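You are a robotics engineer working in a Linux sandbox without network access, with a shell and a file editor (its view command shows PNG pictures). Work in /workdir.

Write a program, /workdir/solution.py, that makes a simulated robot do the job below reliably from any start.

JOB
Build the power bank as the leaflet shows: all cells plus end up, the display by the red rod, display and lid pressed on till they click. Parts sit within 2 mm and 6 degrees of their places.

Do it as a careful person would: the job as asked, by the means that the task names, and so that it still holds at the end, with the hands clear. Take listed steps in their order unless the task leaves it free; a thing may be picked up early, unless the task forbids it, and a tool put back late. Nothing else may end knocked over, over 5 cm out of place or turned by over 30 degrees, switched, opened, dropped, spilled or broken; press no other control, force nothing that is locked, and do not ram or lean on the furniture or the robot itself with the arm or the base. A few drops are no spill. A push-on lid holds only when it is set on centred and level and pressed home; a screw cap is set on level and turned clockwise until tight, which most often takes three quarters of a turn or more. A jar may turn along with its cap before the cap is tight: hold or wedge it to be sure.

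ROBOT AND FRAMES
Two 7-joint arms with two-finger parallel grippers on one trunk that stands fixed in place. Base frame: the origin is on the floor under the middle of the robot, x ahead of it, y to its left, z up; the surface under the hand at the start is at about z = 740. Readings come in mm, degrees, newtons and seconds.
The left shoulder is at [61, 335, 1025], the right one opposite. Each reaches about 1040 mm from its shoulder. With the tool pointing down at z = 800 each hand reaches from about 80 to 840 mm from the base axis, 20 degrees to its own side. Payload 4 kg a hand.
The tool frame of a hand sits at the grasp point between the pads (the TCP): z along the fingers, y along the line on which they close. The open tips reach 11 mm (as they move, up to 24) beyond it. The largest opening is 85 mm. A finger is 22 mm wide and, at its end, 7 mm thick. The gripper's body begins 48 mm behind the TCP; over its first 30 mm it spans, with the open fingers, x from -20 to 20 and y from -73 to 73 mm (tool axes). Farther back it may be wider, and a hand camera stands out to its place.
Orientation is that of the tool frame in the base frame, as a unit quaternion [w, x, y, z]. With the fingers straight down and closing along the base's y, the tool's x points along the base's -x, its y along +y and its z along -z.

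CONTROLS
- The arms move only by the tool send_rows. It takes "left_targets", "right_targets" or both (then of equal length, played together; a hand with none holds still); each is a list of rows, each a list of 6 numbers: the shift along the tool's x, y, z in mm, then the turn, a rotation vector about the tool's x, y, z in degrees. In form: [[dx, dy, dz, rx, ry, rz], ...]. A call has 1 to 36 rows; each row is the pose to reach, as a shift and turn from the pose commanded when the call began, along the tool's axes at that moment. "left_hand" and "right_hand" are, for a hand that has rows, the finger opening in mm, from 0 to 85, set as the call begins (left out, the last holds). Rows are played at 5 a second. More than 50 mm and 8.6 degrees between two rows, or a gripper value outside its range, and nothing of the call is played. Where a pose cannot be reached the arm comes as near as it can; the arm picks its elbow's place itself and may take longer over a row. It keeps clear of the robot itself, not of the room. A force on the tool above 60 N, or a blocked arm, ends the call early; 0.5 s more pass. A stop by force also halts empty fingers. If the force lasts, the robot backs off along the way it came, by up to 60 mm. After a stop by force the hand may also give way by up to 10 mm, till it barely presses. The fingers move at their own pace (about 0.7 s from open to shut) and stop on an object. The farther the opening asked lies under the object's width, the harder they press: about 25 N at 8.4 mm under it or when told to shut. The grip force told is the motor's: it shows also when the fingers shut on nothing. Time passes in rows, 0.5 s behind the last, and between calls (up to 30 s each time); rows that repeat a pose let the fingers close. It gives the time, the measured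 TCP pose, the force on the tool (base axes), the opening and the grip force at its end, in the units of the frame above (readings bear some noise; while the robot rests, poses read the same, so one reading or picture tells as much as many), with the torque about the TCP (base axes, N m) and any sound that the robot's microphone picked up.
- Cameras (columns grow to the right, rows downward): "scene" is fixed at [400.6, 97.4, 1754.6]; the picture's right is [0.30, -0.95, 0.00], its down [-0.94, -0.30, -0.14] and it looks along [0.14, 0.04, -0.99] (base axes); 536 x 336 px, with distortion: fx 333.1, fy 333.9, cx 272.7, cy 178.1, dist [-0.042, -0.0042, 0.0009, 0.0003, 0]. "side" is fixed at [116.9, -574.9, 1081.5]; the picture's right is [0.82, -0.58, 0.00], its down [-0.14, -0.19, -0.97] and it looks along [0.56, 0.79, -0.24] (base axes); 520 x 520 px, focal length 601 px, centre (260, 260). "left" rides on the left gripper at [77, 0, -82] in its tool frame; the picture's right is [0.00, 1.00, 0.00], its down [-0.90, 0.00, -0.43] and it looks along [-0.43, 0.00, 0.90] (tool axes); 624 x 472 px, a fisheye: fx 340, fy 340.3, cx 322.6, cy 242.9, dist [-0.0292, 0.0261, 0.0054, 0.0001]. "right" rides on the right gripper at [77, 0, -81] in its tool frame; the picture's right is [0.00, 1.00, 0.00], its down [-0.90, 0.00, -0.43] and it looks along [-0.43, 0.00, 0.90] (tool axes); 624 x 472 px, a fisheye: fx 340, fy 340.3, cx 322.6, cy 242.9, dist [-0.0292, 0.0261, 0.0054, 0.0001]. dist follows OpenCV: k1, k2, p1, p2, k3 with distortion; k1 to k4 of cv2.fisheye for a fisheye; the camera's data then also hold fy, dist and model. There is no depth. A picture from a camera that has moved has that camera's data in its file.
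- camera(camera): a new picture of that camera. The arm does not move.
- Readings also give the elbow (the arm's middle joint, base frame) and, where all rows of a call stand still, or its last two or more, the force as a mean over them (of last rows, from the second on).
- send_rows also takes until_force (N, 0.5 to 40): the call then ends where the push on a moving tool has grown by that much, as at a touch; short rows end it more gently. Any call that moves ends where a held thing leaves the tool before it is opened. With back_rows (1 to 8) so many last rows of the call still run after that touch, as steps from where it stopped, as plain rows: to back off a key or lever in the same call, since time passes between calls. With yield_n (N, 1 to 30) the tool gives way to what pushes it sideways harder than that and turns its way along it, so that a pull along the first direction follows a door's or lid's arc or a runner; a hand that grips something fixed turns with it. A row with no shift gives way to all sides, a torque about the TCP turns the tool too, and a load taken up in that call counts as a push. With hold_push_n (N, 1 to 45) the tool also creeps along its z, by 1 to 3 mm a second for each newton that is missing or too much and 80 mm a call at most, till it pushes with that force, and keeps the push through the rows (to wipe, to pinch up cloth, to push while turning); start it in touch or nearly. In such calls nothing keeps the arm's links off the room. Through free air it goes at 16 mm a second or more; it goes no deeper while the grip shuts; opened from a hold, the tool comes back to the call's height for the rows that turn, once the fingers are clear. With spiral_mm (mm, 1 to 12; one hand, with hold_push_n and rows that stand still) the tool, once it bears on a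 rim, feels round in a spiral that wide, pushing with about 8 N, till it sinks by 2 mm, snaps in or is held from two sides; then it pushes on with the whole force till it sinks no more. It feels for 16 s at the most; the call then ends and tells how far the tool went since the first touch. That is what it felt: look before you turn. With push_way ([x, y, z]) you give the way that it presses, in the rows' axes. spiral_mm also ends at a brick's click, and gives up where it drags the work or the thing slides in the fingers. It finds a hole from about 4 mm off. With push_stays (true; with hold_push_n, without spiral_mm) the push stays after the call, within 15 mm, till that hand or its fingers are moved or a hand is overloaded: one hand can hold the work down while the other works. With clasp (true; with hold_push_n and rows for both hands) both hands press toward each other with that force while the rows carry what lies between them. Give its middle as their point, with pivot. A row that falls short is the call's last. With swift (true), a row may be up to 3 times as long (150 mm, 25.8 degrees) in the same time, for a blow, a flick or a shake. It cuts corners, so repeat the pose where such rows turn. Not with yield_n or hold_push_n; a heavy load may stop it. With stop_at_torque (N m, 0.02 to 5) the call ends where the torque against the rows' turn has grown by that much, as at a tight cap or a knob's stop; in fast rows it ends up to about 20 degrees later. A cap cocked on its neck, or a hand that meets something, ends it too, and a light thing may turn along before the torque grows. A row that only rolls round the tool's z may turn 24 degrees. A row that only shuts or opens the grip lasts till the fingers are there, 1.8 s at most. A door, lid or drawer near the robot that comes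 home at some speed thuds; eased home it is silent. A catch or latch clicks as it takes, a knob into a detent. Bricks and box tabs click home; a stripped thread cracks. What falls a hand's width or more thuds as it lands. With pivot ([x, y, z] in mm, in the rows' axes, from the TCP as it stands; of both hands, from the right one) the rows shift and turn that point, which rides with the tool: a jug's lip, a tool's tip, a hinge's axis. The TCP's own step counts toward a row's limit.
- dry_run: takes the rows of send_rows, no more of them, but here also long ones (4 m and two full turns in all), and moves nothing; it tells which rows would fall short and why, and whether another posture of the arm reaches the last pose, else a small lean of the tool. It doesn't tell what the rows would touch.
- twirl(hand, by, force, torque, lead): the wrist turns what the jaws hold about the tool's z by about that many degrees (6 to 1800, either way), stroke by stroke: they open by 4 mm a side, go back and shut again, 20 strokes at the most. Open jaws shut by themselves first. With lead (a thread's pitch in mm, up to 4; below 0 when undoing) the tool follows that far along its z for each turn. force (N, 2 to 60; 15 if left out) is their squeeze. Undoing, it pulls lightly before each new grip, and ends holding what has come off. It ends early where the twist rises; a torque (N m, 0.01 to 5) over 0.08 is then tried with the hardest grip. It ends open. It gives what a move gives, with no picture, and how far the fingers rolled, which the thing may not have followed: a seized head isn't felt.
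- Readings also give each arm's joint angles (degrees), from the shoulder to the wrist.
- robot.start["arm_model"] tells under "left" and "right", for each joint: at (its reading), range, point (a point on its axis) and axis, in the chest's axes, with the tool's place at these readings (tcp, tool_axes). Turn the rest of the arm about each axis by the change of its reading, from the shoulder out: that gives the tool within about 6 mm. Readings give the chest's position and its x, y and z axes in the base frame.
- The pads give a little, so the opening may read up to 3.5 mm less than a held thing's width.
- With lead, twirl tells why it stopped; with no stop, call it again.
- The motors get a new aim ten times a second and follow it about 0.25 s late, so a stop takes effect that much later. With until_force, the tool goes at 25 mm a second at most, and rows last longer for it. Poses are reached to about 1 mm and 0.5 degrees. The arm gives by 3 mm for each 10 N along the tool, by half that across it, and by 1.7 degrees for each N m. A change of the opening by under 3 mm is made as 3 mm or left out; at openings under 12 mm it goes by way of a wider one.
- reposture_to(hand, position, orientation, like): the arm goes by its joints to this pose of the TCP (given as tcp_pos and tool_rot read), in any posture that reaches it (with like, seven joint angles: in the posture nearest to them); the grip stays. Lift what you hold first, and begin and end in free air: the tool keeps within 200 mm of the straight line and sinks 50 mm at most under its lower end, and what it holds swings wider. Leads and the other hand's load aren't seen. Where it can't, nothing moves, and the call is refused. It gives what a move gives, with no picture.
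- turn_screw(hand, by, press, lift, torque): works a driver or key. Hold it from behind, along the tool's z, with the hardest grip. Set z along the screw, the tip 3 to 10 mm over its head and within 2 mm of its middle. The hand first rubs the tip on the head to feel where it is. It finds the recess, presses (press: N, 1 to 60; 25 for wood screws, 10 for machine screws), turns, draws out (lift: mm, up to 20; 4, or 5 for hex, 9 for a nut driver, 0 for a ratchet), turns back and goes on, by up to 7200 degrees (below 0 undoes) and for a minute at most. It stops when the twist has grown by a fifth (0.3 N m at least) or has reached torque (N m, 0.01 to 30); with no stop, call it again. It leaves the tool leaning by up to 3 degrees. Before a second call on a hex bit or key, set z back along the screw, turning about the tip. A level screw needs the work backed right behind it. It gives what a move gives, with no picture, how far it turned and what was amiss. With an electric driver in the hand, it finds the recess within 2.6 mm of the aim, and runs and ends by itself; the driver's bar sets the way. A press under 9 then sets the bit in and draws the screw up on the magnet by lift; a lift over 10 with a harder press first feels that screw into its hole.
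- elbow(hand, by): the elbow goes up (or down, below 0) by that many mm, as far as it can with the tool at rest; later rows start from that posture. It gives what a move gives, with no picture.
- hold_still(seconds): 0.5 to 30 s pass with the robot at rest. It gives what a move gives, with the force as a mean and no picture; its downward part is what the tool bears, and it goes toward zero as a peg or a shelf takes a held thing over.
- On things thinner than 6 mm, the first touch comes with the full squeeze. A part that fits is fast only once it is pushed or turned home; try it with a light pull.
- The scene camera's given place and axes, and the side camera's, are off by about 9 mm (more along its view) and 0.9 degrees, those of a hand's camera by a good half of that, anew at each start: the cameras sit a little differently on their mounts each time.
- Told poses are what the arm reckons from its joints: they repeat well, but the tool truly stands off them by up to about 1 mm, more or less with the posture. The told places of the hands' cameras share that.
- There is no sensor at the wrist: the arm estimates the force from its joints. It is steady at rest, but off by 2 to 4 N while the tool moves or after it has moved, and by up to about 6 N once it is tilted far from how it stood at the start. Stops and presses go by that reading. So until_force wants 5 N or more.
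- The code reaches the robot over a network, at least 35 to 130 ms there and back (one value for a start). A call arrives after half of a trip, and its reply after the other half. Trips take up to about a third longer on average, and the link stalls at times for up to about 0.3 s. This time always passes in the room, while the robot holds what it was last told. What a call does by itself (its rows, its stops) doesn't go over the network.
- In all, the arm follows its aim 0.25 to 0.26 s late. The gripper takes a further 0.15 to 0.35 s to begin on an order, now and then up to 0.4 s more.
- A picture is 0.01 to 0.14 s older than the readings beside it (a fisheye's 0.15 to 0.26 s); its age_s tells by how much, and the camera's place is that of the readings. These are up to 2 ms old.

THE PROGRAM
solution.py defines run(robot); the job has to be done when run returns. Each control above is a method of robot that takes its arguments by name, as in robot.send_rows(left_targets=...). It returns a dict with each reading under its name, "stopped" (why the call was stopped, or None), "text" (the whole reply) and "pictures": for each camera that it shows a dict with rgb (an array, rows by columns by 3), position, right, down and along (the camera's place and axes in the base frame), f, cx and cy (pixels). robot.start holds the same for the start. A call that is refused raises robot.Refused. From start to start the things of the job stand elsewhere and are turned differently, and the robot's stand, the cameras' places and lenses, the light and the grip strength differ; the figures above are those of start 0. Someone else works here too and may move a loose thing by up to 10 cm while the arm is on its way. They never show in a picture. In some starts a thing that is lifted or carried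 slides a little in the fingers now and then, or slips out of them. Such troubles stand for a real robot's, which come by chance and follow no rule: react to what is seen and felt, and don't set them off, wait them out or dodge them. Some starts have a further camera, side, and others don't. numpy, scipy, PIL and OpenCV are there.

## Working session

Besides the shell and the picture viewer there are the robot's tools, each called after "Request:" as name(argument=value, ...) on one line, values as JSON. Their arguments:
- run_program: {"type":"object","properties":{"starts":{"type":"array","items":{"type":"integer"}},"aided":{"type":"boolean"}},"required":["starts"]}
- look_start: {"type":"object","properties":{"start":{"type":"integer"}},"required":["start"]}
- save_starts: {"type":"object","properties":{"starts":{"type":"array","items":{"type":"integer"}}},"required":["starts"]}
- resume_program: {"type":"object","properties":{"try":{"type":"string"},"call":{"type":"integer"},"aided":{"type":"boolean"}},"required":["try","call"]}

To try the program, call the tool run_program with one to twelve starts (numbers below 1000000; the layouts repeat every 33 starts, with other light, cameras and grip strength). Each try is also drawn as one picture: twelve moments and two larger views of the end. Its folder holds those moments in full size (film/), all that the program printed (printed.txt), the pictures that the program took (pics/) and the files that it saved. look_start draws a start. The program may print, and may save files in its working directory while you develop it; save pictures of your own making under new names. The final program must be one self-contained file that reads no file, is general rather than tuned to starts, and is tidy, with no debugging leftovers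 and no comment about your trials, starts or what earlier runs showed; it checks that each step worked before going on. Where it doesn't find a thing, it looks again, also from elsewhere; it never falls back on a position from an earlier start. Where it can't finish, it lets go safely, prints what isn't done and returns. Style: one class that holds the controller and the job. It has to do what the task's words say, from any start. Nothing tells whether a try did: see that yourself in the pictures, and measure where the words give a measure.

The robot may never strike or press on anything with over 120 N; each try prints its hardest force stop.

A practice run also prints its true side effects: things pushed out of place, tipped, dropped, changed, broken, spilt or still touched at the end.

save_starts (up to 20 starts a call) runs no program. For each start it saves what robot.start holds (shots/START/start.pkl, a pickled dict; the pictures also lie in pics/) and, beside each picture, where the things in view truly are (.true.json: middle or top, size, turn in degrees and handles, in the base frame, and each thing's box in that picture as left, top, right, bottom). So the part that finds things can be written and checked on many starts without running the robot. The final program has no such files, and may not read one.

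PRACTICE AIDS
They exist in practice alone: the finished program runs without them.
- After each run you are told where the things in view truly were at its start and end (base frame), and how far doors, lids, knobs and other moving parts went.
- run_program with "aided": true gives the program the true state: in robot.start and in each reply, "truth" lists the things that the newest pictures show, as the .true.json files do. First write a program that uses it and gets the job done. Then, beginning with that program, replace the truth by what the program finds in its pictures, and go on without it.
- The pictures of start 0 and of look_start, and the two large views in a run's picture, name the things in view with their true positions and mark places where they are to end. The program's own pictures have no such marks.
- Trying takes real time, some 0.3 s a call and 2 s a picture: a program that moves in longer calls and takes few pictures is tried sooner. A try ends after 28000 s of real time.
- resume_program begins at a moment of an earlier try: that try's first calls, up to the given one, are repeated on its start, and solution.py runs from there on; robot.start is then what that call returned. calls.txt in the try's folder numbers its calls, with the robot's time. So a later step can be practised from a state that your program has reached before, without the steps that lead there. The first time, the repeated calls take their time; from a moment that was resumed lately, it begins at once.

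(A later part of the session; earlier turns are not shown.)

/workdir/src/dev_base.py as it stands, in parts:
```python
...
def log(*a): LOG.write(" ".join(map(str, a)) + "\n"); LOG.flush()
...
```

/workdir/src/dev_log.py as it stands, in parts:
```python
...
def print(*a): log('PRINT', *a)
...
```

Request:
run_program(starts=[334,335,341,344,346,347,348,349,350,351,353,355], aided=true)

```text
start 334: the program ran to its end; ended at 672 s after 360 calls; force stops 0; side effects: none; picture: runs/036_start334/film.png
truly, at the start (base frame, mm): green spring board middle [680.0, 15.0, 755.0], turned -90.0 degrees; tall grey cell holder middle [640.0, 445.0, 755.0], turned -90.0 degrees; purple cell middle [430.0, 61.0, 749.0], turned 92.0 degrees; purple cell middle [533.0, 32.0, 778.0], turned -6.0 degrees; purple cell middle [541.0, -93.0, 778.0], turned -104.0 degrees; purple cell middle [565.0, 70.0, 778.0], turned -90.0 degrees; purple cell middle [565.0, 15.0, 778.0], turned -90.0 degrees; purple cell middle [565.0, -40.0, 778.0], turned -90.0 degrees; white cell holder middle [580.0, 445.0, 752.0], turned -90.0 degrees; blue control board middle [701.0, 195.0, 753.0], turned 87.0 degrees; orange button middle [640.0, 210.0, 751.0], turned -103.0 degrees; aluminium sleeve middle [729.0, 430.0, 790.0], turned 116.0 degrees; charge display middle [733.0, -15.0, 750.0], turned -90.0 degrees; black port lid middle [475.0, 510.0, 750.0], turned -21.0 degrees; black end cap middle [570.0, 230.0, 795.0], turned -90.0 degrees; green job board middle [625.0, 230.0, 759.0], turned -90.0 degrees
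truly, at the end (base frame, mm): green spring board middle [570.0, 231.0, 763.0], turned -90.0 degrees; tall grey cell holder middle [570.0, 231.0, 772.0], turned -90.0 degrees; purple cell middle [326.0, 123.0, 749.0], turned -76.0 degrees; purple cell middle [570.0, 241.0, 798.0], turned 146.0 degrees; purple cell middle [571.0, 262.0, 798.0], turned 46.0 degrees; purple cell middle [570.0, 283.0, 798.0], turned -15.0 degrees; purple cell middle [570.0, 221.0, 798.0], turned 60.0 degrees; purple cell middle [571.0, 200.0, 798.0], turned 60.0 degrees; white cell holder middle [580.0, 445.0, 752.0], turned -90.0 degrees; blue control board middle [701.0, 195.0, 753.0], turned 87.0 degrees; orange button middle [640.0, 210.0, 751.0], turned -103.0 degrees; aluminium sleeve middle [729.0, 430.0, 790.0], turned 116.0 degrees; charge display middle [733.0, -15.0, 750.0], turned -90.0 degrees; black port lid middle [475.0, 510.0, 750.0], turned -21.0 degrees; black end cap middle [570.0, 230.0, 795.0], turned -90.0 degrees; white usb lead middle [487.0, 703.0, 742.0]

start 335: the program ran to its end; ended at 803 s after 480 calls; force stops 0; side effects: none; picture: runs/036_start335/film.png
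truly, at the start (base frame, mm): green spring board middle [730.0, -35.0, 755.0], turned -90.0 degrees; tall grey cell holder middle [690.0, 395.0, 755.0], turned -90.0 degrees; purple cell middle [505.0, 10.0, 772.0], turned -25.0 degrees; purple cell middle [560.0, -35.0, 778.0], turned -90.0 degrees; purple cell middle [581.0, -156.0, 778.0], turned 157.0 degrees; purple cell middle [615.0, 20.0, 778.0], turned -90.0 degrees; purple cell middle [615.0, -35.0, 778.0], turned -90.0 degrees; purple cell middle [615.0, -90.0, 778.0], turned -90.0 degrees; white cell holder middle [623.0, 449.0, 752.0], turned 89.0 degrees; blue control board middle [703.0, -179.0, 751.0], turned -42.0 degrees; orange button middle [739.0, 156.0, 751.0], turned 5.0 degrees; aluminium sleeve middle [736.0, 381.0, 790.0], turned -96.0 degrees; charge display middle [783.0, -65.0, 750.0], turned -90.0 degrees; black port lid middle [526.0, 420.0, 750.0], turned 105.0 degrees; black end cap middle [620.0, 180.0, 795.0], turned -90.0 degrees; green job board middle [675.0, 180.0, 759.0], turned -90.0 degrees
truly, at the end (base frame, mm): green spring board middle [620.0, 179.0, 763.0], turned -90.0 degrees; tall grey cell holder middle [621.0, 179.0, 771.0], turned -90.0 degrees; purple cell middle [620.0, 190.0, 798.0], turned 126.0 degrees; purple cell middle [620.0, 232.0, 798.0], turned 56.0 degrees; purple cell middle [621.0, 127.0, 798.0], turned 6.0 degrees; purple cell middle [621.0, 169.0, 798.0], turned 60.0 degrees; purple cell middle [620.0, 148.0, 798.0], turned 60.0 degrees; purple cell middle [621.0, 210.0, 798.0], turned 60.0 degrees; white cell holder middle [621.0, 180.0, 827.0], turned 90.0 degrees; blue control board middle [620.0, 180.0, 839.0], turned -90.0 degrees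; orange button middle [621.0, 168.0, 844.0], turned -129.0 degrees; aluminium sleeve middle [621.0, 180.0, 801.0], turned 90.0 degrees; charge display middle [620.0, 138.0, 842.0], turned -90.0 degrees; black port lid middle [620.0, 180.0, 843.0], turned -90.0 degrees; white usb lead middle [537.0, 653.0, 742.0]; black end cap middle [620.0, 180.0, 795.0], turned -90.0 degrees

start 341: the program ran to its end; ended at 899 s after 505 calls; force stops 0; side effects: none; picture: runs/036_start341/film.png
truly, at the start (base frame, mm): green spring board middle [680.0, -85.0, 755.0], turned -90.0 degrees; tall grey cell holder middle [673.0, 225.0, 755.0], turned 179.0 degrees; purple cell middle [541.0, 29.0, 778.0], turned -165.0 degrees; purple cell middle [515.0, -62.0, 778.0], turned 118.0 degrees; purple cell middle [510.0, -140.0, 778.0], turned -90.0 degrees; purple cell middle [565.0, -30.0, 778.0], turned -90.0 degrees; purple cell middle [565.0, -85.0, 778.0], turned -90.0 degrees; purple cell middle [565.0, -140.0, 778.0], turned -90.0 degrees; white cell holder middle [582.0, 388.0, 752.0], turned -95.0 degrees; blue control board middle [629.0, -149.0, 758.0], turned -85.0 degrees; orange button middle [776.0, -197.0, 751.0], turned 139.0 degrees; aluminium sleeve middle [673.0, 403.0, 790.0], turned 113.0 degrees; charge display middle [733.0, -115.0, 750.0], turned -90.0 degrees; black port lid middle [476.0, 357.0, 750.0], turned 117.0 degrees; black end cap middle [570.0, 130.0, 795.0], turned -90.0 degrees; green job board middle [625.0, 130.0, 759.0], turned -90.0 degrees
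truly, at the end (base frame, mm): green spring board middle [571.0, 130.0, 763.0], turned -90.0 degrees; tall grey cell holder middle [570.0, 130.0, 771.0], turned -90.0 degrees; purple cell middle [570.0, 120.0, 798.0], turned -25.0 degrees; purple cell middle [571.0, 78.0, 798.0], turned -92.0 degrees; purple cell middle [570.0, 182.0, 798.0], turned 58.0 degrees; purple cell middle [570.0, 141.0, 798.0], turned 60.0 degrees; purple cell middle [570.0, 99.0, 798.0], turned 56.0 degrees; purple cell middle [570.0, 161.0, 798.0], turned 60.0 degrees; white cell holder middle [570.0, 131.0, 827.0], turned -90.0 degrees; blue control board middle [571.0, 130.0, 839.0], turned -90.0 degrees; orange button middle [570.0, 118.0, 844.0], turned 146.0 degrees; aluminium sleeve middle [570.0, 130.0, 801.0], turned 90.0 degrees; charge display middle [571.0, 88.0, 842.0], turned -90.0 degrees; black port lid middle [570.0, 130.0, 843.0], turned -90.0 degrees; white usb lead middle [487.0, 603.0, 742.0]; white wide usb plug middle [466.0, 698.0, 744.0], turned 0.0 degrees

start 344: the program ran to its end; ended at 1009 s after 575 calls; force stops 0; side effects: none; picture: runs/036_start344/film.png
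truly, at the start (base frame, mm): green spring board middle [680.0, -85.0, 755.0], turned -90.0 degrees; tall grey cell holder middle [640.0, 345.0, 755.0], turned -90.0 degrees; purple cell middle [439.0, -47.0, 772.0], turned -47.0 degrees; purple cell middle [527.0, -99.0, 778.0], turned -153.0 degrees; purple cell middle [543.0, -195.0, 778.0], turned 101.0 degrees; purple cell middle [565.0, -30.0, 778.0], turned -90.0 degrees; purple cell middle [565.0, -85.0, 778.0], turned -90.0 degrees; purple cell middle [565.0, -140.0, 778.0], turned -90.0 degrees; white cell holder middle [580.0, 345.0, 752.0], turned -90.0 degrees; blue control board middle [751.0, -8.0, 753.0], turned 104.0 degrees; orange button middle [714.0, 29.0, 751.0], turned 117.0 degrees; aluminium sleeve middle [751.0, 377.0, 790.0], turned -79.0 degrees; charge display middle [733.0, -115.0, 750.0], turned -90.0 degrees; black port lid middle [459.0, 405.0, 750.0], turned 36.0 degrees; black end cap middle [570.0, 130.0, 795.0], turned -90.0 degrees; green job board middle [625.0, 130.0, 759.0], turned -90.0 degrees
truly, at the end (base frame, mm): green spring board middle [570.0, 130.0, 763.0], turned -90.0 degrees; tall grey cell holder middle [570.0, 130.0, 771.0], turned -90.0 degrees; purple cell middle [570.0, 182.0, 798.0], turned 102.0 degrees; purple cell middle [570.0, 77.0, 798.0], turned 23.0 degrees; purple cell middle [570.0, 98.0, 798.0], turned -53.0 degrees; purple cell middle [570.0, 119.0, 798.0], turned 58.0 degrees; purple cell middle [570.0, 139.0, 798.0], turned -15.0 degrees; purple cell middle [570.0, 161.0, 798.0], turned 60.0 degrees; white cell holder middle [570.0, 130.0, 827.0], turned -90.0 degrees; blue control board middle [570.0, 130.0, 839.0], turned -90.0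 degrees; orange button middle [570.0, 118.0, 844.0], turned -50.0 degrees; aluminium sleeve middle [571.0, 130.0, 801.0], turned -90.0 degrees; charge display middle [570.0, 88.0, 842.0], turned -90.0 degrees; black port lid middle [570.0, 130.0, 843.0], turned -90.0 degrees; white usb lead middle [487.0, 603.0, 742.0]; blue usb lead middle [563.0, 628.0, 742.0]

start 346: the program ran to its end; ended at 819 s after 495 calls; force stops 0; side effects: none; picture: runs/036_start346/film.png
truly, at the start (base frame, mm): green spring board middle [680.0, -85.0, 755.0], turned -90.0 degrees; tall grey cell holder middle [634.0, 242.0, 755.0], turned -83.0 degrees; purple cell middle [471.0, -18.0, 778.0], turned 42.0 degrees; purple cell middle [510.0, -85.0, 778.0], turned -90.0 degrees; purple cell middle [522.0, -234.0, 772.0], turned -68.0 degrees; purple cell middle [565.0, -30.0, 778.0], turned -90.0 degrees; purple cell middle [565.0, -85.0, 778.0], turned -90.0 degrees; purple cell middle [565.0, -140.0, 778.0], turned -90.0 degrees; white cell holder middle [580.0, 345.0, 752.0], turned -90.0 degrees; blue control board middle [626.0, -13.0, 758.0], turned 79.0 degrees; orange button middle [657.0, -189.0, 751.0], turned -130.0 degrees; aluminium sleeve middle [707.0, 385.0, 790.0], turned -91.0 degrees; charge display middle [733.0, -115.0, 750.0], turned -90.0 degrees; black port lid middle [471.0, 352.0, 750.0], turned -124.0 degrees; black end cap middle [570.0, 130.0, 795.0], turned -90.0 degrees; green job board middle [625.0, 130.0, 759.0], turned -90.0 degrees
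truly, at the end (base frame, mm): green spring board middle [571.0, 130.0, 763.0], turned -90.0 degrees; tall grey cell holder middle [570.0, 131.0, 771.0], turned -90.0 degrees; purple cell middle [570.0, 183.0, 798.0], turned -168.0 degrees; purple cell middle [570.0, 162.0, 798.0], turned 60.0 degrees; purple cell middle [570.0, 79.0, 798.0], turned 82.0 degrees; purple cell middle [570.0, 141.0, 798.0], turned 58.0 degrees; purple cell middle [570.0, 120.0, 798.0], turned 60.0 degrees; purple cell middle [570.0, 100.0, 798.0], turned 60.0 degrees; white cell holder middle [570.0, 131.0, 827.0], turned -90.0 degrees; blue control board middle [571.0, 130.0, 839.0], turned -90.0 degrees; orange button middle [571.0, 118.0, 844.0], turned 11.0 degrees; aluminium sleeve middle [570.0, 131.0, 801.0], turned -90.0 degrees; charge display middle [571.0, 88.0, 842.0], turned -90.0 degrees; black port lid middle [521.0, 115.0, 750.0], turned -96.0 degrees; white usb lead middle [487.0, 603.0, 742.0]; white wide usb plug middle [466.0, 698.0, 744.0], turned 0.0 degrees

start 347: the program ran to its end; ended at 863 s after 505 calls; force stops 0; side effects: none; picture: runs/036_start347/film.png
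truly, at the start (base frame, mm): green spring board middle [680.0, -85.0, 755.0], turned -90.0 degrees; tall grey cell holder middle [640.0, 345.0, 755.0], turned -90.0 degrees; purple cell middle [523.0, 12.0, 778.0], turned -153.0 degrees; purple cell middle [510.0, -85.0, 778.0], turned -90.0 degrees; purple cell middle [510.0, -140.0, 778.0], turned -90.0 degrees; purple cell middle [565.0, -30.0, 778.0], turned -90.0 degrees; purple cell middle [565.0, -85.0, 778.0], turned -90.0 degrees; purple cell middle [560.0, -177.0, 778.0], turned 151.0 degrees; white cell holder middle [580.0, 345.0, 752.0], turned -90.0 degrees; blue control board middle [680.0, 187.0, 753.0], turned -44.0 degrees; orange button middle [714.0, -85.0, 751.0], turned 42.0 degrees; aluminium sleeve middle [745.0, 403.0, 790.0], turned -150.0 degrees; charge display middle [767.0, -141.0, 750.0], turned -34.0 degrees; black port lid middle [473.0, 403.0, 750.0], turned -69.0 degrees; black end cap middle [570.0, 130.0, 795.0], turned -90.0 degrees; green job board middle [625.0, 130.0, 759.0], turned -90.0 degrees
truly, at the end (base frame, mm): green spring board middle [570.0, 130.0, 763.0], turned -90.0 degrees; tall grey cell holder middle [571.0, 130.0, 771.0], turned 90.0 degrees; purple cell middle [570.0, 141.0, 798.0], turned -78.0 degrees; purple cell middle [571.0, 99.0, 798.0], turned 60.0 degrees; purple cell middle [570.0, 182.0, 798.0], turned 60.0 degrees; purple cell middle [570.0, 120.0, 798.0], turned 60.0 degrees; purple cell middle [571.0, 161.0, 798.0], turned 60.0 degrees; purple cell middle [571.0, 78.0, 798.0], turned -59.0 degrees; white cell holder middle [571.0, 130.0, 827.0], turned -90.0 degrees; blue control board middle [570.0, 130.0, 839.0], turned -90.0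 degrees; orange button middle [571.0, 118.0, 844.0], turned -168.0 degrees; aluminium sleeve middle [570.0, 130.0, 801.0], turned -90.0 degrees; charge display middle [571.0, 88.0, 842.0], turned -90.0 degrees; black port lid middle [571.0, 130.0, 843.0], turned -90.0 degrees; white usb lead middle [487.0, 603.0, 742.0]; blue usb lead middle [563.0, 628.0, 742.0]

start 348: the program ran to its end; ended at 734 s after 447 calls; force stops 0; side effects: none; picture: runs/036_start348/film.png
truly, at the start (base frame, mm): green spring board middle [680.0, 15.0, 755.0], turned -90.0 degrees; tall grey cell holder middle [640.0, 445.0, 755.0], turned -90.0 degrees; purple cell middle [455.0, 85.0, 772.0], turned 159.0 degrees; purple cell middle [510.0, 15.0, 778.0], turned -90.0 degrees; purple cell middle [509.0, -103.0, 778.0], turned 148.0 degrees; purple cell middle [565.0, 70.0, 778.0], turned -90.0 degrees; purple cell middle [565.0, 15.0, 778.0], turned -90.0 degrees; purple cell middle [565.0, -40.0, 778.0], turned -90.0 degrees; white cell holder middle [700.0, 313.0, 752.0], turned -168.0 degrees; blue control board middle [790.0, -68.0, 752.0], turned -147.0 degrees; orange button middle [617.0, 189.0, 751.0], turned 71.0 degrees; aluminium sleeve middle [762.0, 517.0, 790.0], turned -150.0 degrees; charge display middle [736.0, -47.0, 750.0], turned 92.0 degrees; black port lid middle [536.0, 476.0, 750.0], turned -116.0 degrees; black end cap middle [570.0, 230.0, 795.0], turned -90.0 degrees; green job board middle [625.0, 230.0, 759.0], turned -90.0 degrees
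truly, at the end (base frame, mm): green spring board middle [570.0, 230.0, 763.0], turned -90.0 degrees; tall grey cell holder middle [571.0, 230.0, 771.0], turned -90.0 degrees; purple cell middle [571.0, 220.0, 798.0], turned -51.0 degrees; purple cell middle [570.0, 178.0, 798.0], turned 60.0 degrees; purple cell middle [571.0, 241.0, 798.0], turned -61.0 degrees; purple cell middle [570.0, 199.0, 798.0], turned 60.0 degrees; purple cell middle [571.0, 282.0, 798.0], turned 60.0 degrees; purple cell middle [571.0, 261.0, 798.0], turned 60.0 degrees; white cell holder middle [570.0, 230.0, 827.0], turned -90.0 degrees; blue control board middle [570.0, 230.0, 839.0], turned -90.0 degrees; orange button middle [570.0, 218.0, 844.0], turned 155.0 degrees; aluminium sleeve middle [570.0, 230.0, 801.0], turned -90.0 degrees; charge display middle [570.0, 188.0, 842.0], turned -90.0 degrees; black port lid middle [570.0, 230.0, 843.0], turned -90.0 degrees; black end cap middle [570.0, 230.0, 795.0], turned -90.0 degrees; white usb lead middle [487.0, 703.0, 742.0]

start 349: the program ran to its end; ended at 786 s after 461 calls; force stops 0; side effects: none; picture: runs/036_start349/film.png
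truly, at the start (base frame, mm): green spring board middle [680.0, -85.0, 755.0], turned -90.0 degrees; tall grey cell holder middle [711.0, 434.0, 755.0], turned 128.0 degrees; purple cell middle [507.0, 34.0, 778.0], turned 60.0 degrees; purple cell middle [494.0, -52.0, 778.0], turned 174.0 degrees; purple cell middle [510.0, -140.0, 778.0], turned -90.0 degrees; purple cell middle [565.0, -30.0, 778.0], turned -90.0 degrees; purple cell middle [565.0, -85.0, 778.0], turned -90.0 degrees; purple cell middle [565.0, -140.0, 778.0], turned -90.0 degrees; white cell holder middle [580.0, 345.0, 752.0], turned -90.0 degrees; blue control board middle [623.0, -85.0, 760.0], turned -90.0 degrees; orange button middle [678.0, 77.0, 751.0], turned 180.0 degrees; aluminium sleeve middle [726.0, 284.0, 790.0], turned 104.0 degrees; charge display middle [768.0, -120.0, 750.0], turned 42.0 degrees; black port lid middle [517.0, 345.0, 750.0], turned -90.0 degrees; black end cap middle [570.0, 130.0, 795.0], turned -90.0 degrees; green job board middle [625.0, 130.0, 759.0], turned -90.0 degrees
truly, at the end (base frame, mm): green spring board middle [571.0, 129.0, 763.0], turned -90.0 degrees; tall grey cell holder middle [570.0, 130.0, 771.0], turned 90.0 degrees; purple cell middle [570.0, 161.0, 798.0], turned -150.0 degrees; purple cell middle [570.0, 182.0, 798.0], turned -36.0 degrees; purple cell middle [570.0, 120.0, 798.0], turned 60.0 degrees; purple cell middle [570.0, 141.0, 798.0], turned 60.0 degrees; purple cell middle [570.0, 78.0, 798.0], turned 60.0 degrees; purple cell middle [570.0, 99.0, 798.0], turned 60.0 degrees; white cell holder middle [570.0, 130.0, 827.0], turned -90.0 degrees; blue control board middle [570.0, 130.0, 839.0], turned -90.0 degrees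; orange button middle [570.0, 118.0, 844.0], turned -30.0 degrees; aluminium sleeve middle [570.0, 130.0, 801.0], turned 90.0 degrees; charge display middle [570.0, 88.0, 842.0], turned -89.0 degrees; black port lid middle [570.0, 130.0, 843.0], turned -90.0 degrees; white usb lead middle [487.0, 603.0, 742.0]; white wide usb plug middle [466.0, 698.0, 744.0], turned 0.0 degrees
solution.py:1310: UserWarning: Gimbal lock detected. Setting third angle to zero since it is not possible to uniquely determine all angles.
  plan = self.choose(step)

start 350: the program ran to its end; ended at 904 s after 525 calls; force stops 0; side effects: none; picture: runs/036_start350/film.png
truly, at the start (base frame, mm): green spring board middle [680.0, -85.0, 755.0], turned -90.0 degrees; tall grey cell holder middle [647.0, 272.0, 755.0], turned 77.0 degrees; purple cell middle [468.0, 12.0, 778.0], turned -163.0 degrees; purple cell middle [510.0, -85.0, 778.0], turned -90.0 degrees; purple cell middle [476.0, -143.0, 778.0], turned 98.0 degrees; purple cell middle [565.0, -30.0, 778.0], turned -90.0 degrees; purple cell middle [565.0, -85.0, 778.0], turned -90.0 degrees; purple cell middle [565.0, -140.0, 778.0], turned -90.0 degrees; white cell holder middle [573.0, 392.0, 752.0], turned 98.0 degrees; blue control board middle [722.0, 93.0, 753.0], turned -109.0 degrees; orange button middle [732.0, -192.0, 751.0], turned -164.0 degrees; aluminium sleeve middle [748.0, 409.0, 790.0], turned 166.0 degrees; charge display middle [745.0, -145.0, 750.0], turned 35.0 degrees; black port lid middle [496.0, 423.0, 750.0], turned 113.0 degrees; black end cap middle [570.0, 130.0, 795.0], turned -90.0 degrees; green job board middle [625.0, 130.0, 759.0], turned -90.0 degrees
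truly, at the end (base frame, mm): green spring board middle [571.0, 130.0, 763.0], turned -90.0 degrees; tall grey cell holder middle [570.0, 130.0, 771.0], turned -90.0 degrees; purple cell middle [570.0, 119.0, 798.0], turned -13.0 degrees; purple cell middle [570.0, 140.0, 798.0], turned 60.0 degrees; purple cell middle [570.0, 182.0, 798.0], turned -111.0 degrees; purple cell middle [570.0, 78.0, 798.0], turned -79.0 degrees; purple cell middle [570.0, 98.0, 798.0], turned 60.0 degrees; purple cell middle [570.0, 160.0, 798.0], turned 57.0 degrees; white cell holder middle [570.0, 130.0, 827.0], turned 90.0 degrees; blue control board middle [571.0, 130.0, 839.0], turned -90.0 degrees; orange button middle [571.0, 118.0, 844.0], turned -19.0 degrees; aluminium sleeve middle [570.0, 130.0, 801.0], turned -90.0 degrees; charge display middle [571.0, 88.0, 842.0], turned -90.0 degrees; black port lid middle [570.0, 130.0, 843.0], turned -90.0 degrees; white usb lead middle [487.0, 603.0, 742.0]; white wide usb plug middle [466.0, 698.0, 744.0], turned 0.0 degrees
solution.py:1310: UserWarning: Gimbal lock detected. Setting third angle to zero since it is not possible to uniquely determine all angles.
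  plan = self.choose(step)

start 351: the program ran to its end; ended at 717 s after 428 calls; force stops 0; side effects: none; picture: runs/036_start351/film.png
truly, at the start (base frame, mm): green spring board middle [680.0, -85.0, 755.0], turned -90.0 degrees; tall grey cell holder middle [640.0, 345.0, 755.0], turned -90.0 degrees; purple cell middle [413.0, 121.0, 772.0], turned -101.0 degrees; purple cell middle [510.0, -85.0, 778.0], turned -90.0 degrees; purple cell middle [479.0, -175.0, 778.0], turned 66.0 degrees; purple cell middle [565.0, -30.0, 778.0], turned -90.0 degrees; purple cell middle [565.0, -85.0, 778.0], turned -90.0 degrees; purple cell middle [565.0, -140.0, 778.0], turned -90.0 degrees; white cell holder middle [758.0, 258.0, 752.0], turned 87.0 degrees; blue control board middle [670.0, 76.0, 753.0], turned 114.0 degrees; orange button middle [680.0, 165.0, 751.0], turned 69.0 degrees; aluminium sleeve middle [733.0, 432.0, 790.0], turned 144.0 degrees; charge display middle [720.0, -142.0, 750.0], turned 15.0 degrees; black port lid middle [514.0, 386.0, 750.0], turned -43.0 degrees; black end cap middle [570.0, 130.0, 795.0], turned -90.0 degrees; green job board middle [625.0, 130.0, 759.0], turned -90.0 degrees
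truly, at the end (base frame, mm): green spring board middle [571.0, 131.0, 763.0], turned -90.0 degrees; tall grey cell holder middle [571.0, 131.0, 771.0], turned -90.0 degrees; purple cell middle [571.0, 183.0, 798.0], turned 49.0 degrees; purple cell middle [571.0, 162.0, 798.0], turned 60.0 degrees; purple cell middle [571.0, 100.0, 798.0], turned -144.0 degrees; purple cell middle [571.0, 79.0, 798.0], turned 60.0 degrees; purple cell middle [571.0, 141.0, 798.0], turned 60.0 degrees; purple cell middle [571.0, 121.0, 798.0], turned 60.0 degrees; white cell holder middle [571.0, 130.0, 827.0], turned -90.0 degrees; blue control board middle [571.0, 131.0, 839.0], turned -90.0 degrees; orange button middle [571.0, 119.0, 844.0], turned -142.0 degrees; aluminium sleeve middle [570.0, 130.0, 801.0], turned 90.0 degrees; charge display middle [571.0, 89.0, 842.0], turned -90.0 degrees; black port lid middle [570.0, 130.0, 843.0], turned -90.0 degrees; white usb lead middle [487.0, 603.0, 742.0]; white wide usb plug middle [466.0, 698.0, 744.0], turned 0.0 degrees

start 353: the program ran to its end; ended at 710 s after 423 calls; force stops 0; side effects: none; picture: runs/036_start353/film.png
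truly, at the start (base frame, mm): green spring board middle [680.0, -85.0, 755.0], turned -90.0 degrees; tall grey cell holder middle [640.0, 345.0, 755.0], turned -90.0 degrees; purple cell middle [486.0, -4.0, 778.0], turned -108.0 degrees; purple cell middle [523.0, -66.0, 778.0], turned -18.0 degrees; purple cell middle [526.0, -220.0, 772.0], turned 174.0 degrees; purple cell middle [565.0, -30.0, 778.0], turned -90.0 degrees; purple cell middle [565.0, -85.0, 778.0], turned -90.0 degrees; purple cell middle [556.0, -183.0, 778.0], turned -52.0 degrees; white cell holder middle [597.0, 354.0, 752.0], turned 94.0 degrees; blue control board middle [670.0, 134.0, 753.0], turned 2.0 degrees; orange button middle [763.0, 186.0, 751.0], turned 156.0 degrees; aluminium sleeve middle [755.0, 393.0, 790.0], turned -12.0 degrees; charge display middle [752.0, -149.0, 750.0], turned -7.0 degrees; black port lid middle [464.0, 359.0, 750.0], turned -159.0 degrees; black end cap middle [570.0, 130.0, 795.0], turned -90.0 degrees; green job board middle [625.0, 130.0, 759.0], turned -90.0 degrees
truly, at the end (base frame, mm): green spring board middle [571.0, 130.0, 763.0], turned -90.0 degrees; tall grey cell holder middle [570.0, 130.0, 771.0], turned -90.0 degrees; purple cell middle [571.0, 183.0, 798.0], turned 42.0 degrees; purple cell middle [571.0, 140.0, 798.0], turned 132.0 degrees; purple cell middle [570.0, 99.0, 798.0], turned -111.0 degrees; purple cell middle [570.0, 162.0, 798.0], turned 60.0 degrees; purple cell middle [570.0, 120.0, 798.0], turned 60.0 degrees; purple cell middle [570.0, 79.0, 798.0], turned 98.0 degrees; white cell holder middle [570.0, 130.0, 827.0], turned 90.0 degrees; blue control board middle [571.0, 130.0, 839.0], turned -90.0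 degrees; orange button middle [571.0, 118.0, 844.0], turned -38.0 degrees; aluminium sleeve middle [570.0, 130.0, 801.0], turned 90.0 degrees; charge display middle [571.0, 88.0, 842.0], turned -90.0 degrees; black port lid middle [570.0, 130.0, 843.0], turned -90.0 degrees; white usb lead middle [487.0, 603.0, 742.0]; blue usb lead middle [563.0, 628.0, 742.0]

start 355: the program ran to its end; ended at 741 s after 444 calls; force stops 0; side effects: none; picture: runs/036_start355/film.png
truly, at the start (base frame, mm): green spring board middle [680.0, -85.0, 755.0], turned -90.0 degrees; tall grey cell holder middle [753.0, 267.0, 755.0], turned -83.0 degrees; purple cell middle [500.0, 30.0, 778.0], turned 95.0 degrees; purple cell middle [510.0, -85.0, 778.0], turned -90.0 degrees; purple cell middle [510.0, -140.0, 778.0], turned -90.0 degrees; purple cell middle [565.0, -30.0, 778.0], turned -90.0 degrees; purple cell middle [565.0, -85.0, 778.0], turned -90.0 degrees; purple cell middle [565.0, -140.0, 778.0], turned -90.0 degrees; white cell holder middle [580.0, 345.0, 752.0], turned -90.0 degrees; blue control board middle [660.0, 84.0, 753.0], turned -82.0 degrees; orange button middle [701.0, -192.0, 751.0], turned -141.0 degrees; aluminium sleeve middle [728.0, 429.0, 790.0], turned 137.0 degrees; charge display middle [771.0, -145.0, 750.0], turned -55.0 degrees; black port lid middle [488.0, 388.0, 750.0], turned -68.0 degrees; black end cap middle [570.0, 130.0, 795.0], turned -90.0 degrees; green job board middle [625.0, 130.0, 759.0], turned -90.0 degrees
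truly, at the end (base frame, mm): green spring board middle [570.0, 130.0, 763.0], turned -90.0 degrees; tall grey cell holder middle [571.0, 130.0, 771.0], turned -90.0 degrees; purple cell middle [571.0, 141.0, 798.0], turned -116.0 degrees; purple cell middle [571.0, 78.0, 798.0], turned 60.0 degrees; purple cell middle [571.0, 161.0, 798.0], turned 60.0 degrees; purple cell middle [571.0, 182.0, 798.0], turned 60.0 degrees; purple cell middle [571.0, 98.0, 798.0], turned 60.0 degrees; purple cell middle [570.0, 119.0, 798.0], turned 60.0 degrees; white cell holder middle [571.0, 130.0, 827.0], turned -90.0 degrees; blue control board middle [570.0, 130.0, 839.0], turned -90.0 degrees; orange button middle [570.0, 118.0, 844.0], turned 9.0 degrees; aluminium sleeve middle [570.0, 130.0, 801.0], turned 90.0 degrees; charge display middle [570.0, 88.0, 842.0], turned -90.0 degrees; black port lid middle [570.0, 130.0, 843.0], turned -90.0 degrees; white usb lead middle [487.0, 603.0, 742.0]; white wide usb plug middle [466.0, 698.0, 744.0], turned 0.0 degrees
```

```bash
cd /workdir; cat > tools/b.sh <<'E'
# notable lines of a batch: b.sh 036
for d in /workdir/runs/$1_start*; do echo "== $(basename $d) plans $(grep -c ^PLAN $d/log.txt) detours $(grep -c detour $d/log.txt)"; grep -E "^(PRINT|Traceback|[A-Za-z]*Error)|LOWER.*False|SEATED.*False|FELT.*False|UNSEEN|REVIEW.*False|SHORT|thud|HEARD" $d/log.txt | sed 's/np.float64//;s/STOP stopped in row.*measured one//' | cut -c1-${2:-150} | uniq -c | head -${3:-14}; done
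E
bash tools/b.sh 036
```

```text
== 036_start334 plans 13 detours 4
      1 PRINT Setback: the cell slipped out of the fingers
      1   REVIEW cell False [ 20.54 133.07   6.94  -4.34  89.17  -0.98] sc 0.40 st 0.12
      1 PRINT Setback: the fingers missed the cell
      1 PRINT Setback: there is no way to take the cell
      1   REVIEW cell False [ 113.56  228.88   -7.48  179.13   89.97 -179.22] sc 0.41 st 0.15
      1 PRINT Setback: there is no way to take the cell
      1 PRINT Not fitted: cell
      1 PRINT Not fitted: white holder
      1 PRINT Not fitted: control board
      1 PRINT Not fitted: display
      1 PRINT Not fitted: button
      1 PRINT Not fitted: sleeve
      1 PRINT Not fitted: lid
== 036_start335 plans 20 detours 2
      1   SEATED cell False
== 036_start341 plans 16 detours 0
      1 PRINT Setback: the cell slipped out of the fingers
      1   HAND button [0. 0. 0. 0. 0. 0.] UNSEEN
      1   SEATED sleeve False
== 036_start344 plans 18 detours 1
      1   mv l call 201 t 346 [ 50.74 -49.97 177.4  152.83] e [-40.31   2.57 -17.49]   F [1.2, -0.5, 0.2] o 0.0 thud load None
      1 PRINT Setback: the cell slipped out of the fingers
      1   mv r call 268 t 474 [201.53 -37.31 175.51  93.51] e [-170.4    14.86  -16.4 ]   F [0.8, 0.9, -0.6] o 0.0 thud load None
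      1 PRINT Setback: the cell slipped out of the fingers
      1   SEATED cell False
      1   mv r call 415 t 726 [ 125.17   89.29  137.01 -179.6 ] e [-83.19  49.59 -15.58]   F [1.2, 0.3, -1.1] o 0.0 thud load None
      1 PRINT Setback: the display slipped out of the fingers
== 036_start346 plans 17 detours 0
      1 PRINT Setback: there is no way to take the lid
      1   mv l call 435 t 729 [  -0.26  -39.11  130.05 -179.7 ] e [ 0.51  0.85 -0.33]   F [1.8, -0.9, 0.8] o 16.0 thud load None
      1 PRINT Setback: the lid slipped out of the fingers
      2 PRINT Setback: there is no way to take the lid
      1 PRINT Not fitted: lid
== 036_start347 plans 17 detours 2
      1 PRINT Setback: the sleeve slipped out of the fingers
== 036_start348 plans 16 detours 1
      1   REVIEW white holder False [-83.23 129.62 -10.38 101.57   0.03   0.05] sc 0.75 st 0.01
== 036_start349 plans 16 detours 2
      1   LOWER sleeve ((1.0), 0, 0) False
== 036_start350 plans 18 detours 2
      1   mv l call 151 t 268 [ 71.39 -26.9  176.26  99.22] e [-102.65   25.4   -16.21]   F [0.8, -1.4, 1.8] o 0.0 thud load None
      1 PRINT Setback: the cell slipped out of the fingers
      1   SEATED cell False
      1   REVIEW display False [275.25 175.27 -10.51 124.21  -0.01   0.  ] sc 0.67 st 0.03
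      1   FELT lid False
== 036_start351 plans 15 detours 0
== 036_start353 plans 15 detours 0
== 036_start355 plans 15 detours 1
```

```bash
cd /workdir; grep -B8 "cell slipped" runs/036_start334/log.txt | grep -v "^    fit" | cut -c1-260; awk '/cell slipped/{f=1} f' runs/036_start334/log.txt | grep -v "^    fit\|view\|mv\|True \[.* m 1" | cut -c1-160 | head -40; echo; awk '/PLAN 13/{f=1} f' runs/036_start346/log.txt | grep -v "^    fit\|view\|mv" | cut -c1-160 | head -30; grep -m1 -A16 STOCK runs/036_start346/log.txt | grep lid;  grep -B22 "PLAN 13" runs/036_start346/log.txt | grep -v "fit" | head -20 | cut -c1-160
```

```text
  mv r call 246 t 417 [ 171.14 -173.28    9.97  -87.82] e [-0.39 -0.07  0.25] 9   F [-0.3, 2.4, -2.1] o 32.9  load None
  mv r call 247 t 419 [ 171.14 -173.28    9.87  -87.81] e [-0.32 -0.07  0.32]    F [-0.4, 2.4, -2.0] o 18.0  load None
  mv r call 248 t 420 [ 171.24 -173.28    9.87  -87.81] e [-0.31 -0.17  0.31]    F [-0.3, 2.4, -2.1] o 18.0  load None
  view 56 t 421
  HAND cell [-0.17  0.18 -0.15  0.3   0.3   0.01] 
  mv r call 252 t 424 [ 161.83 -164.19  138.07  -93.17] e [-252.56 -106.14 -117.65]  STOP stopped in row 4 (right hand): the held thing left the tool; the commanded pose is now the measured one F [-1.4, 1.0, -3.7] o 0.0  load None
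PRINT Setback: the cell slipped out of the fingers
PRINT Setback: the cell slipped out of the fingers
      T cell [ 107.27 -243.89   -7.33] 14.0 90
STOCK 48s
    display True [244.95 163.23 -10.64   0.26   0.04  -0.04] sc 0.64 st 0.02 m 0.99
    cell False [ 20.54 133.07   6.94  -4.34  89.17  -0.98] sc 0.40 st 0.12 m 0.90
PLAN 7 cell call 281 ('cell', 'right', (0, 0, -45, 0), 0, 'cost 19.1', ('detour', array([-90. , 100. , -10.5, -45. ,   0. ,   0. ]))) 1s
STOCK 3s
    cell False [  47.2   131.52   11.57  175.91   89.97 -179.79] sc 0.41 st 0.15 m 0.62
  REVIEW cell False [ 20.54 133.07   6.94  -4.34  89.17  -0.98] sc 0.40 st 0.12
PLAN 7 cell call 285 ('cell', 'right', (0, 0, -45, 0), 0, 'cost 16.8', ('detour', array([-90. , 100. , -10.5, -45. ,   0. ,   0. ]))) 3s
  REVIEW cell True [ 46.92 131.24  11.46  -4.38  89.98   0.12] sc 0.41 st 0.16
PRINT Setback: the fingers missed the cell
STOCK 60s
    cell False [ 120.59  247.96   -7.39  179.14   89.99 -179.03] sc 0.70 st 0.16 m 0.94
PLAN 7 cell call 324 None 9s
PRINT Setback: there is no way to take the cell
STOCK 50s
    cell False [ 113.56  228.88   -7.48  179.13   89.97 -179.22] sc 0.41 st 0.15 m 0.67
PLAN 7 cell call 352 ('cell', 'left', (4, 0, 0, 0), 0, 'cost 35.5', ('detour', array([-292.5,   65. ,   -1.4,  -90. ,  -60. ,  -90. ]))) 28s
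STOCK 1s
    cell True [176.23 262.55 -16.5    0.     0.     0.06] sc 0.41 st 0.13 m 0.55
  REVIEW cell False [ 113.56  228.88   -7.48  179.13   89.97 -179.22] sc 0.41 st 0.15
PLAN 7 cell call 356 None 2s
PRINT Setback: there is no way to take the cell
PRINT Not fitted: cell
PRINT Not fitted: white holder
PRINT Not fitted: control board
PRINT Not fitted: display
PRINT Not fitted: button
PRINT Not fitted: sleeve
PRINT Not fitted: lid

PLAN 13 lid call 392 None 0s
PRINT Setback: there is no way to take the lid
STOCK 4s
    lid True [-221.61  -99.83  -11.15  -33.88   -0.11   -0.37] sc 0.65 st 0.02 m 1.13
PLAN 13 lid call 420 ('lid', 'left', (0, 0, 0, 0), 0, 'cost 0.5', 'direct') 0s
  REVIEW lid True [-221.4   -99.89  -10.72  -33.85    0.17    0.01] sc 0.78 st 0.03
      T lid [-222.12 -100.35   -5.25] -34.0 0
  HAND lid [-0.36 -0.04 -0.2  -0.05 -0.17 -0.04] 
PRINT Setback: the lid slipped out of the fingers
      T lid [ 15.76 -48.77  -6.25] -6.0 0
STOCK 5s
    lid True [ 94.73 250.96 -16.5  179.87   0.    -0.07] sc 0.77 st 0.00 m 1.08
PLAN 13 lid call 463 None 0s
PRINT Setback: there is no way to take the lid
STOCK 5s
    lid True [ 15.49 -48.92 -10.69  -5.63  -0.01   0.05] sc 0.51 st 0.00 m 0.90
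PLAN 13 lid call 491 None 1s
PRINT Setback: there is no way to take the lid
PRINT Not fitted: lid
    lid True [136.86 251.01 -16.52   0.01  -0.     0.17] sc 0.83 st 0.02 m 1.23
  HAND sleeve [-0.34  0.51  0.08  0.34  0.11  0.01] 
  mv l call 385 t 649 [  -1.06    0.59  180.25 -179.7 ] e [-0.05  0.49  0.04] 9   F [1.9, -0.7, 0.9] o 28.8  load [-0.64  0.31 92.96  0.2   0.07  0.09]
  mv l call 386 t 657 [  -0.46    0.59   86.55 -179.7 ] e [-0.66  0.48 -0.76] 6   F [1.5, 0.0, 2.9] o 28.8  load [-0.29  0.31 -0.74  0.2   0.23  0.09]
  LOWER sleeve (np.float64(1.0), 0, 0) True
  mv l call 387 t 658 [  -0.96    0.99   85.85 -179.7 ] e [-0.15  0.89 -0.06]    F [0.4, -1.3, 1.6] o 39.2  load None
  mv l call 389 t 660 [  -1.56    0.58  135.65 -179.7 ] e [0.43 0.36 0.24]    F [1.5, -1.3, 0.9] o 39.2  load None
  mv l call 390 t 662 [  -1.56    0.58  135.75 -179.7 ] e [0.34 0.28 0.09]    F [1.4, -1.3, 0.9] o 84.8  load None
  view 82 t 663
      T sleeve [-0.36  0.19 44.75] 0.0 0
  SEATED sleeve True
PLAN 13 lid call 392 None 0s
PRINT Setback: there is no way to take the lid
  mv l call 393 t 665 [  -1.56    0.58  135.75 -179.7 ] e [0.34 0.28 0.09]    F [1.4, -1.4, 0.9] o 84.8  load None
  mv l call 395 t 667 [  -1.56    0.68  186.35 -179.7 ] e [ 0.29  0.37 -0.55]    F [0.0, -0.7, 0.9] o 84.8  load None
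  view 83 t 672
  view 84 t 675
  view 85 t 679
  view 86 t 682
  view 87 t 690
  view 88 t 693
```

```bash
cd /workdir; grep -A8 "LOWER lid" runs/036_start350/log.txt | cut -c1-170 | tail -5;  grep -A16 "LOWER lid" runs/036_start350/log.txt | cut -c1-170 | tail -8; python3 - <<'E'
import re,glob,collections,numpy as np
D=collections.defaultdict(list)
for f in glob.glob('runs/036*/log.txt')+glob.glob('runs/030*/log.txt'):
    for m in re.finditer(r'^    (\w[\w ]*?) (True|False) \[(.*?)\] sc (\S+) st (\S+) m (\S+)',open(f).read(),re.M):
        D[m[1],m[2]].append([float(m[i]) for i in (4,5,6)])
for k,v in sorted(D.items()):
    v=np.array(v);print(k,len(v),'score',np.sort(v[:,0])[:4],'stain',np.sort(v[:,1])[-4:],'merit',np.sort(v[:,2])[:4])
import cv2
ims=[cv2.resize(cv2.imread(glob.glob(f'shots/{s}/pics/*scene.png')[0]),None,fx=1.7,fy=1.7,interpolation=cv2.INTER_CUBIC) for s in (4,5)]
cv2.imwrite('view/a.png',np.hstack(ims))
E
```

```text
  mv l call 516 t 881 [ -6.69  -0.12 134.16   0.16] e [0.31 0.12 0.06]    F [0.2, -0.1, 2.0] o 0.0  load None
  mv l call 517 t 882 [ -6.89   0.08 120.26   0.16] e [ 0.11 -0.08 -0.04] 9   F [1.4, -0.7, 0.2] o 0.0  load None
  mv l call 518 t 887 [ -7.09   0.78 116.86   0.16] e [ -0.09  -0.78 -29.64] 22 STOP  F [-1.4, 0.9, 2.4] o 0.0  load None
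  mv l call 519 t 891 [ -7.19   1.28 116.86   0.16] e [ -0.19  -1.28 -29.64] 24 STOP  F [-0.5, 0.5, 3.1] o 0.0  load None
  mv l call 520 t 892 [ -8.19   1.27 165.46   0.16] e [-1.01  0.01  1.39]    F [0.6, -1.7, 0.8] o 0.0  load None
  mv l call 520 t 892 [ -8.19   1.27 165.46   0.16] e [-1.01  0.01  1.39]    F [0.6, -1.7, 0.8] o 0.0  load None
  FELT lid False
  mv l call 521 t 893 [ -7.89   0.27 133.26  -0.33] e [-0.89 -0.27  0.96]    F [1.0, -1.3, 3.1] o 0.0  load None
  mv l call 522 t 894 [ -7.39  -0.02 119.56  -0.33] e [-0.39  0.02  0.66] 9   F [1.2, -1.1, 2.2] o 0.0  load None
  mv l call 523 t 899 [ -7.39   0.78 115.56  -0.33] e [ -0.39  -0.78 -28.34] 22 STOP  F [0.2, 0.4, 4.1] o 0.0 snap load None
  mv l call 524 t 900 [ -7.39  -0.02 164.46  -0.33] e [0.01 0.8  1.1 ]    F [0.9, -0.1, 2.8] o 0.0  load None
  FELT lid True
  mv l call 525 t 904 [-287.11 -241.81  244.96   90.28] e [-0.9   0.73 -1.3 ]    F [0.0, 0.3, 1.5] o 0.0  load None
('button', 'False') 2 score [0.41 0.71] stain [0.   0.16] merit [0.61 1.31]
('button', 'True') 33 score [0.49 0.5  0.52 0.53] stain [0.04 0.04 0.04 0.05] merit [1.05 1.06 1.07 1.09]
('cell', 'False') 15 score [0.4  0.41 0.41 0.47] stain [0.12 0.15 0.15 0.16] merit [0.28 0.62 0.67 0.68]
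('cell', 'True') 111 score [0.41 0.49 0.49 0.52] stain [0.05 0.05 0.05 0.13] merit [0.55 1.1  1.14 1.15]
('control board', 'True') 31 score [0.52 0.52 0.53 0.74] stain [0.03 0.03 0.03 0.05] merit [1.1  1.1  1.1  1.27]
('display', 'True') 33 score [0.55 0.55 0.56 0.56] stain [0.02 0.02 0.03 0.03] merit [0.89 0.9  0.9  0.91]
('grey holder', 'True') 16 score [0.62 0.71 0.73 0.73] stain [0.03 0.04 0.04 0.04] merit [1.22 1.25 1.34 1.36]
('lid', 'True') 39 score [0.51 0.59 0.6  0.62] stain [0.03 0.03 0.03 0.03] merit [0.9  1.08 1.09 1.1 ]
('sleeve', 'False') 3 score [0.41 0.62 0.69] stain [0.04 0.04 0.05] merit [0.96 1.18 1.44]
('sleeve', 'True') 33 score [0.41 0.44 0.44 0.45] stain [0.03 0.03 0.03 0.03] merit [1.24 1.24 1.25 1.26]
('spring board', 'True') 16 score [0.71 0.72 0.72 0.72] stain [0.11 0.11 0.12 0.12] merit [1.19 1.23 1.26 1.27]
('white holder', 'True') 29 score [0.57 0.57 0.6  0.6 ] stain [0.02 0.02 0.03 0.04] merit [1.13 1.18 1.18 1.19]
```

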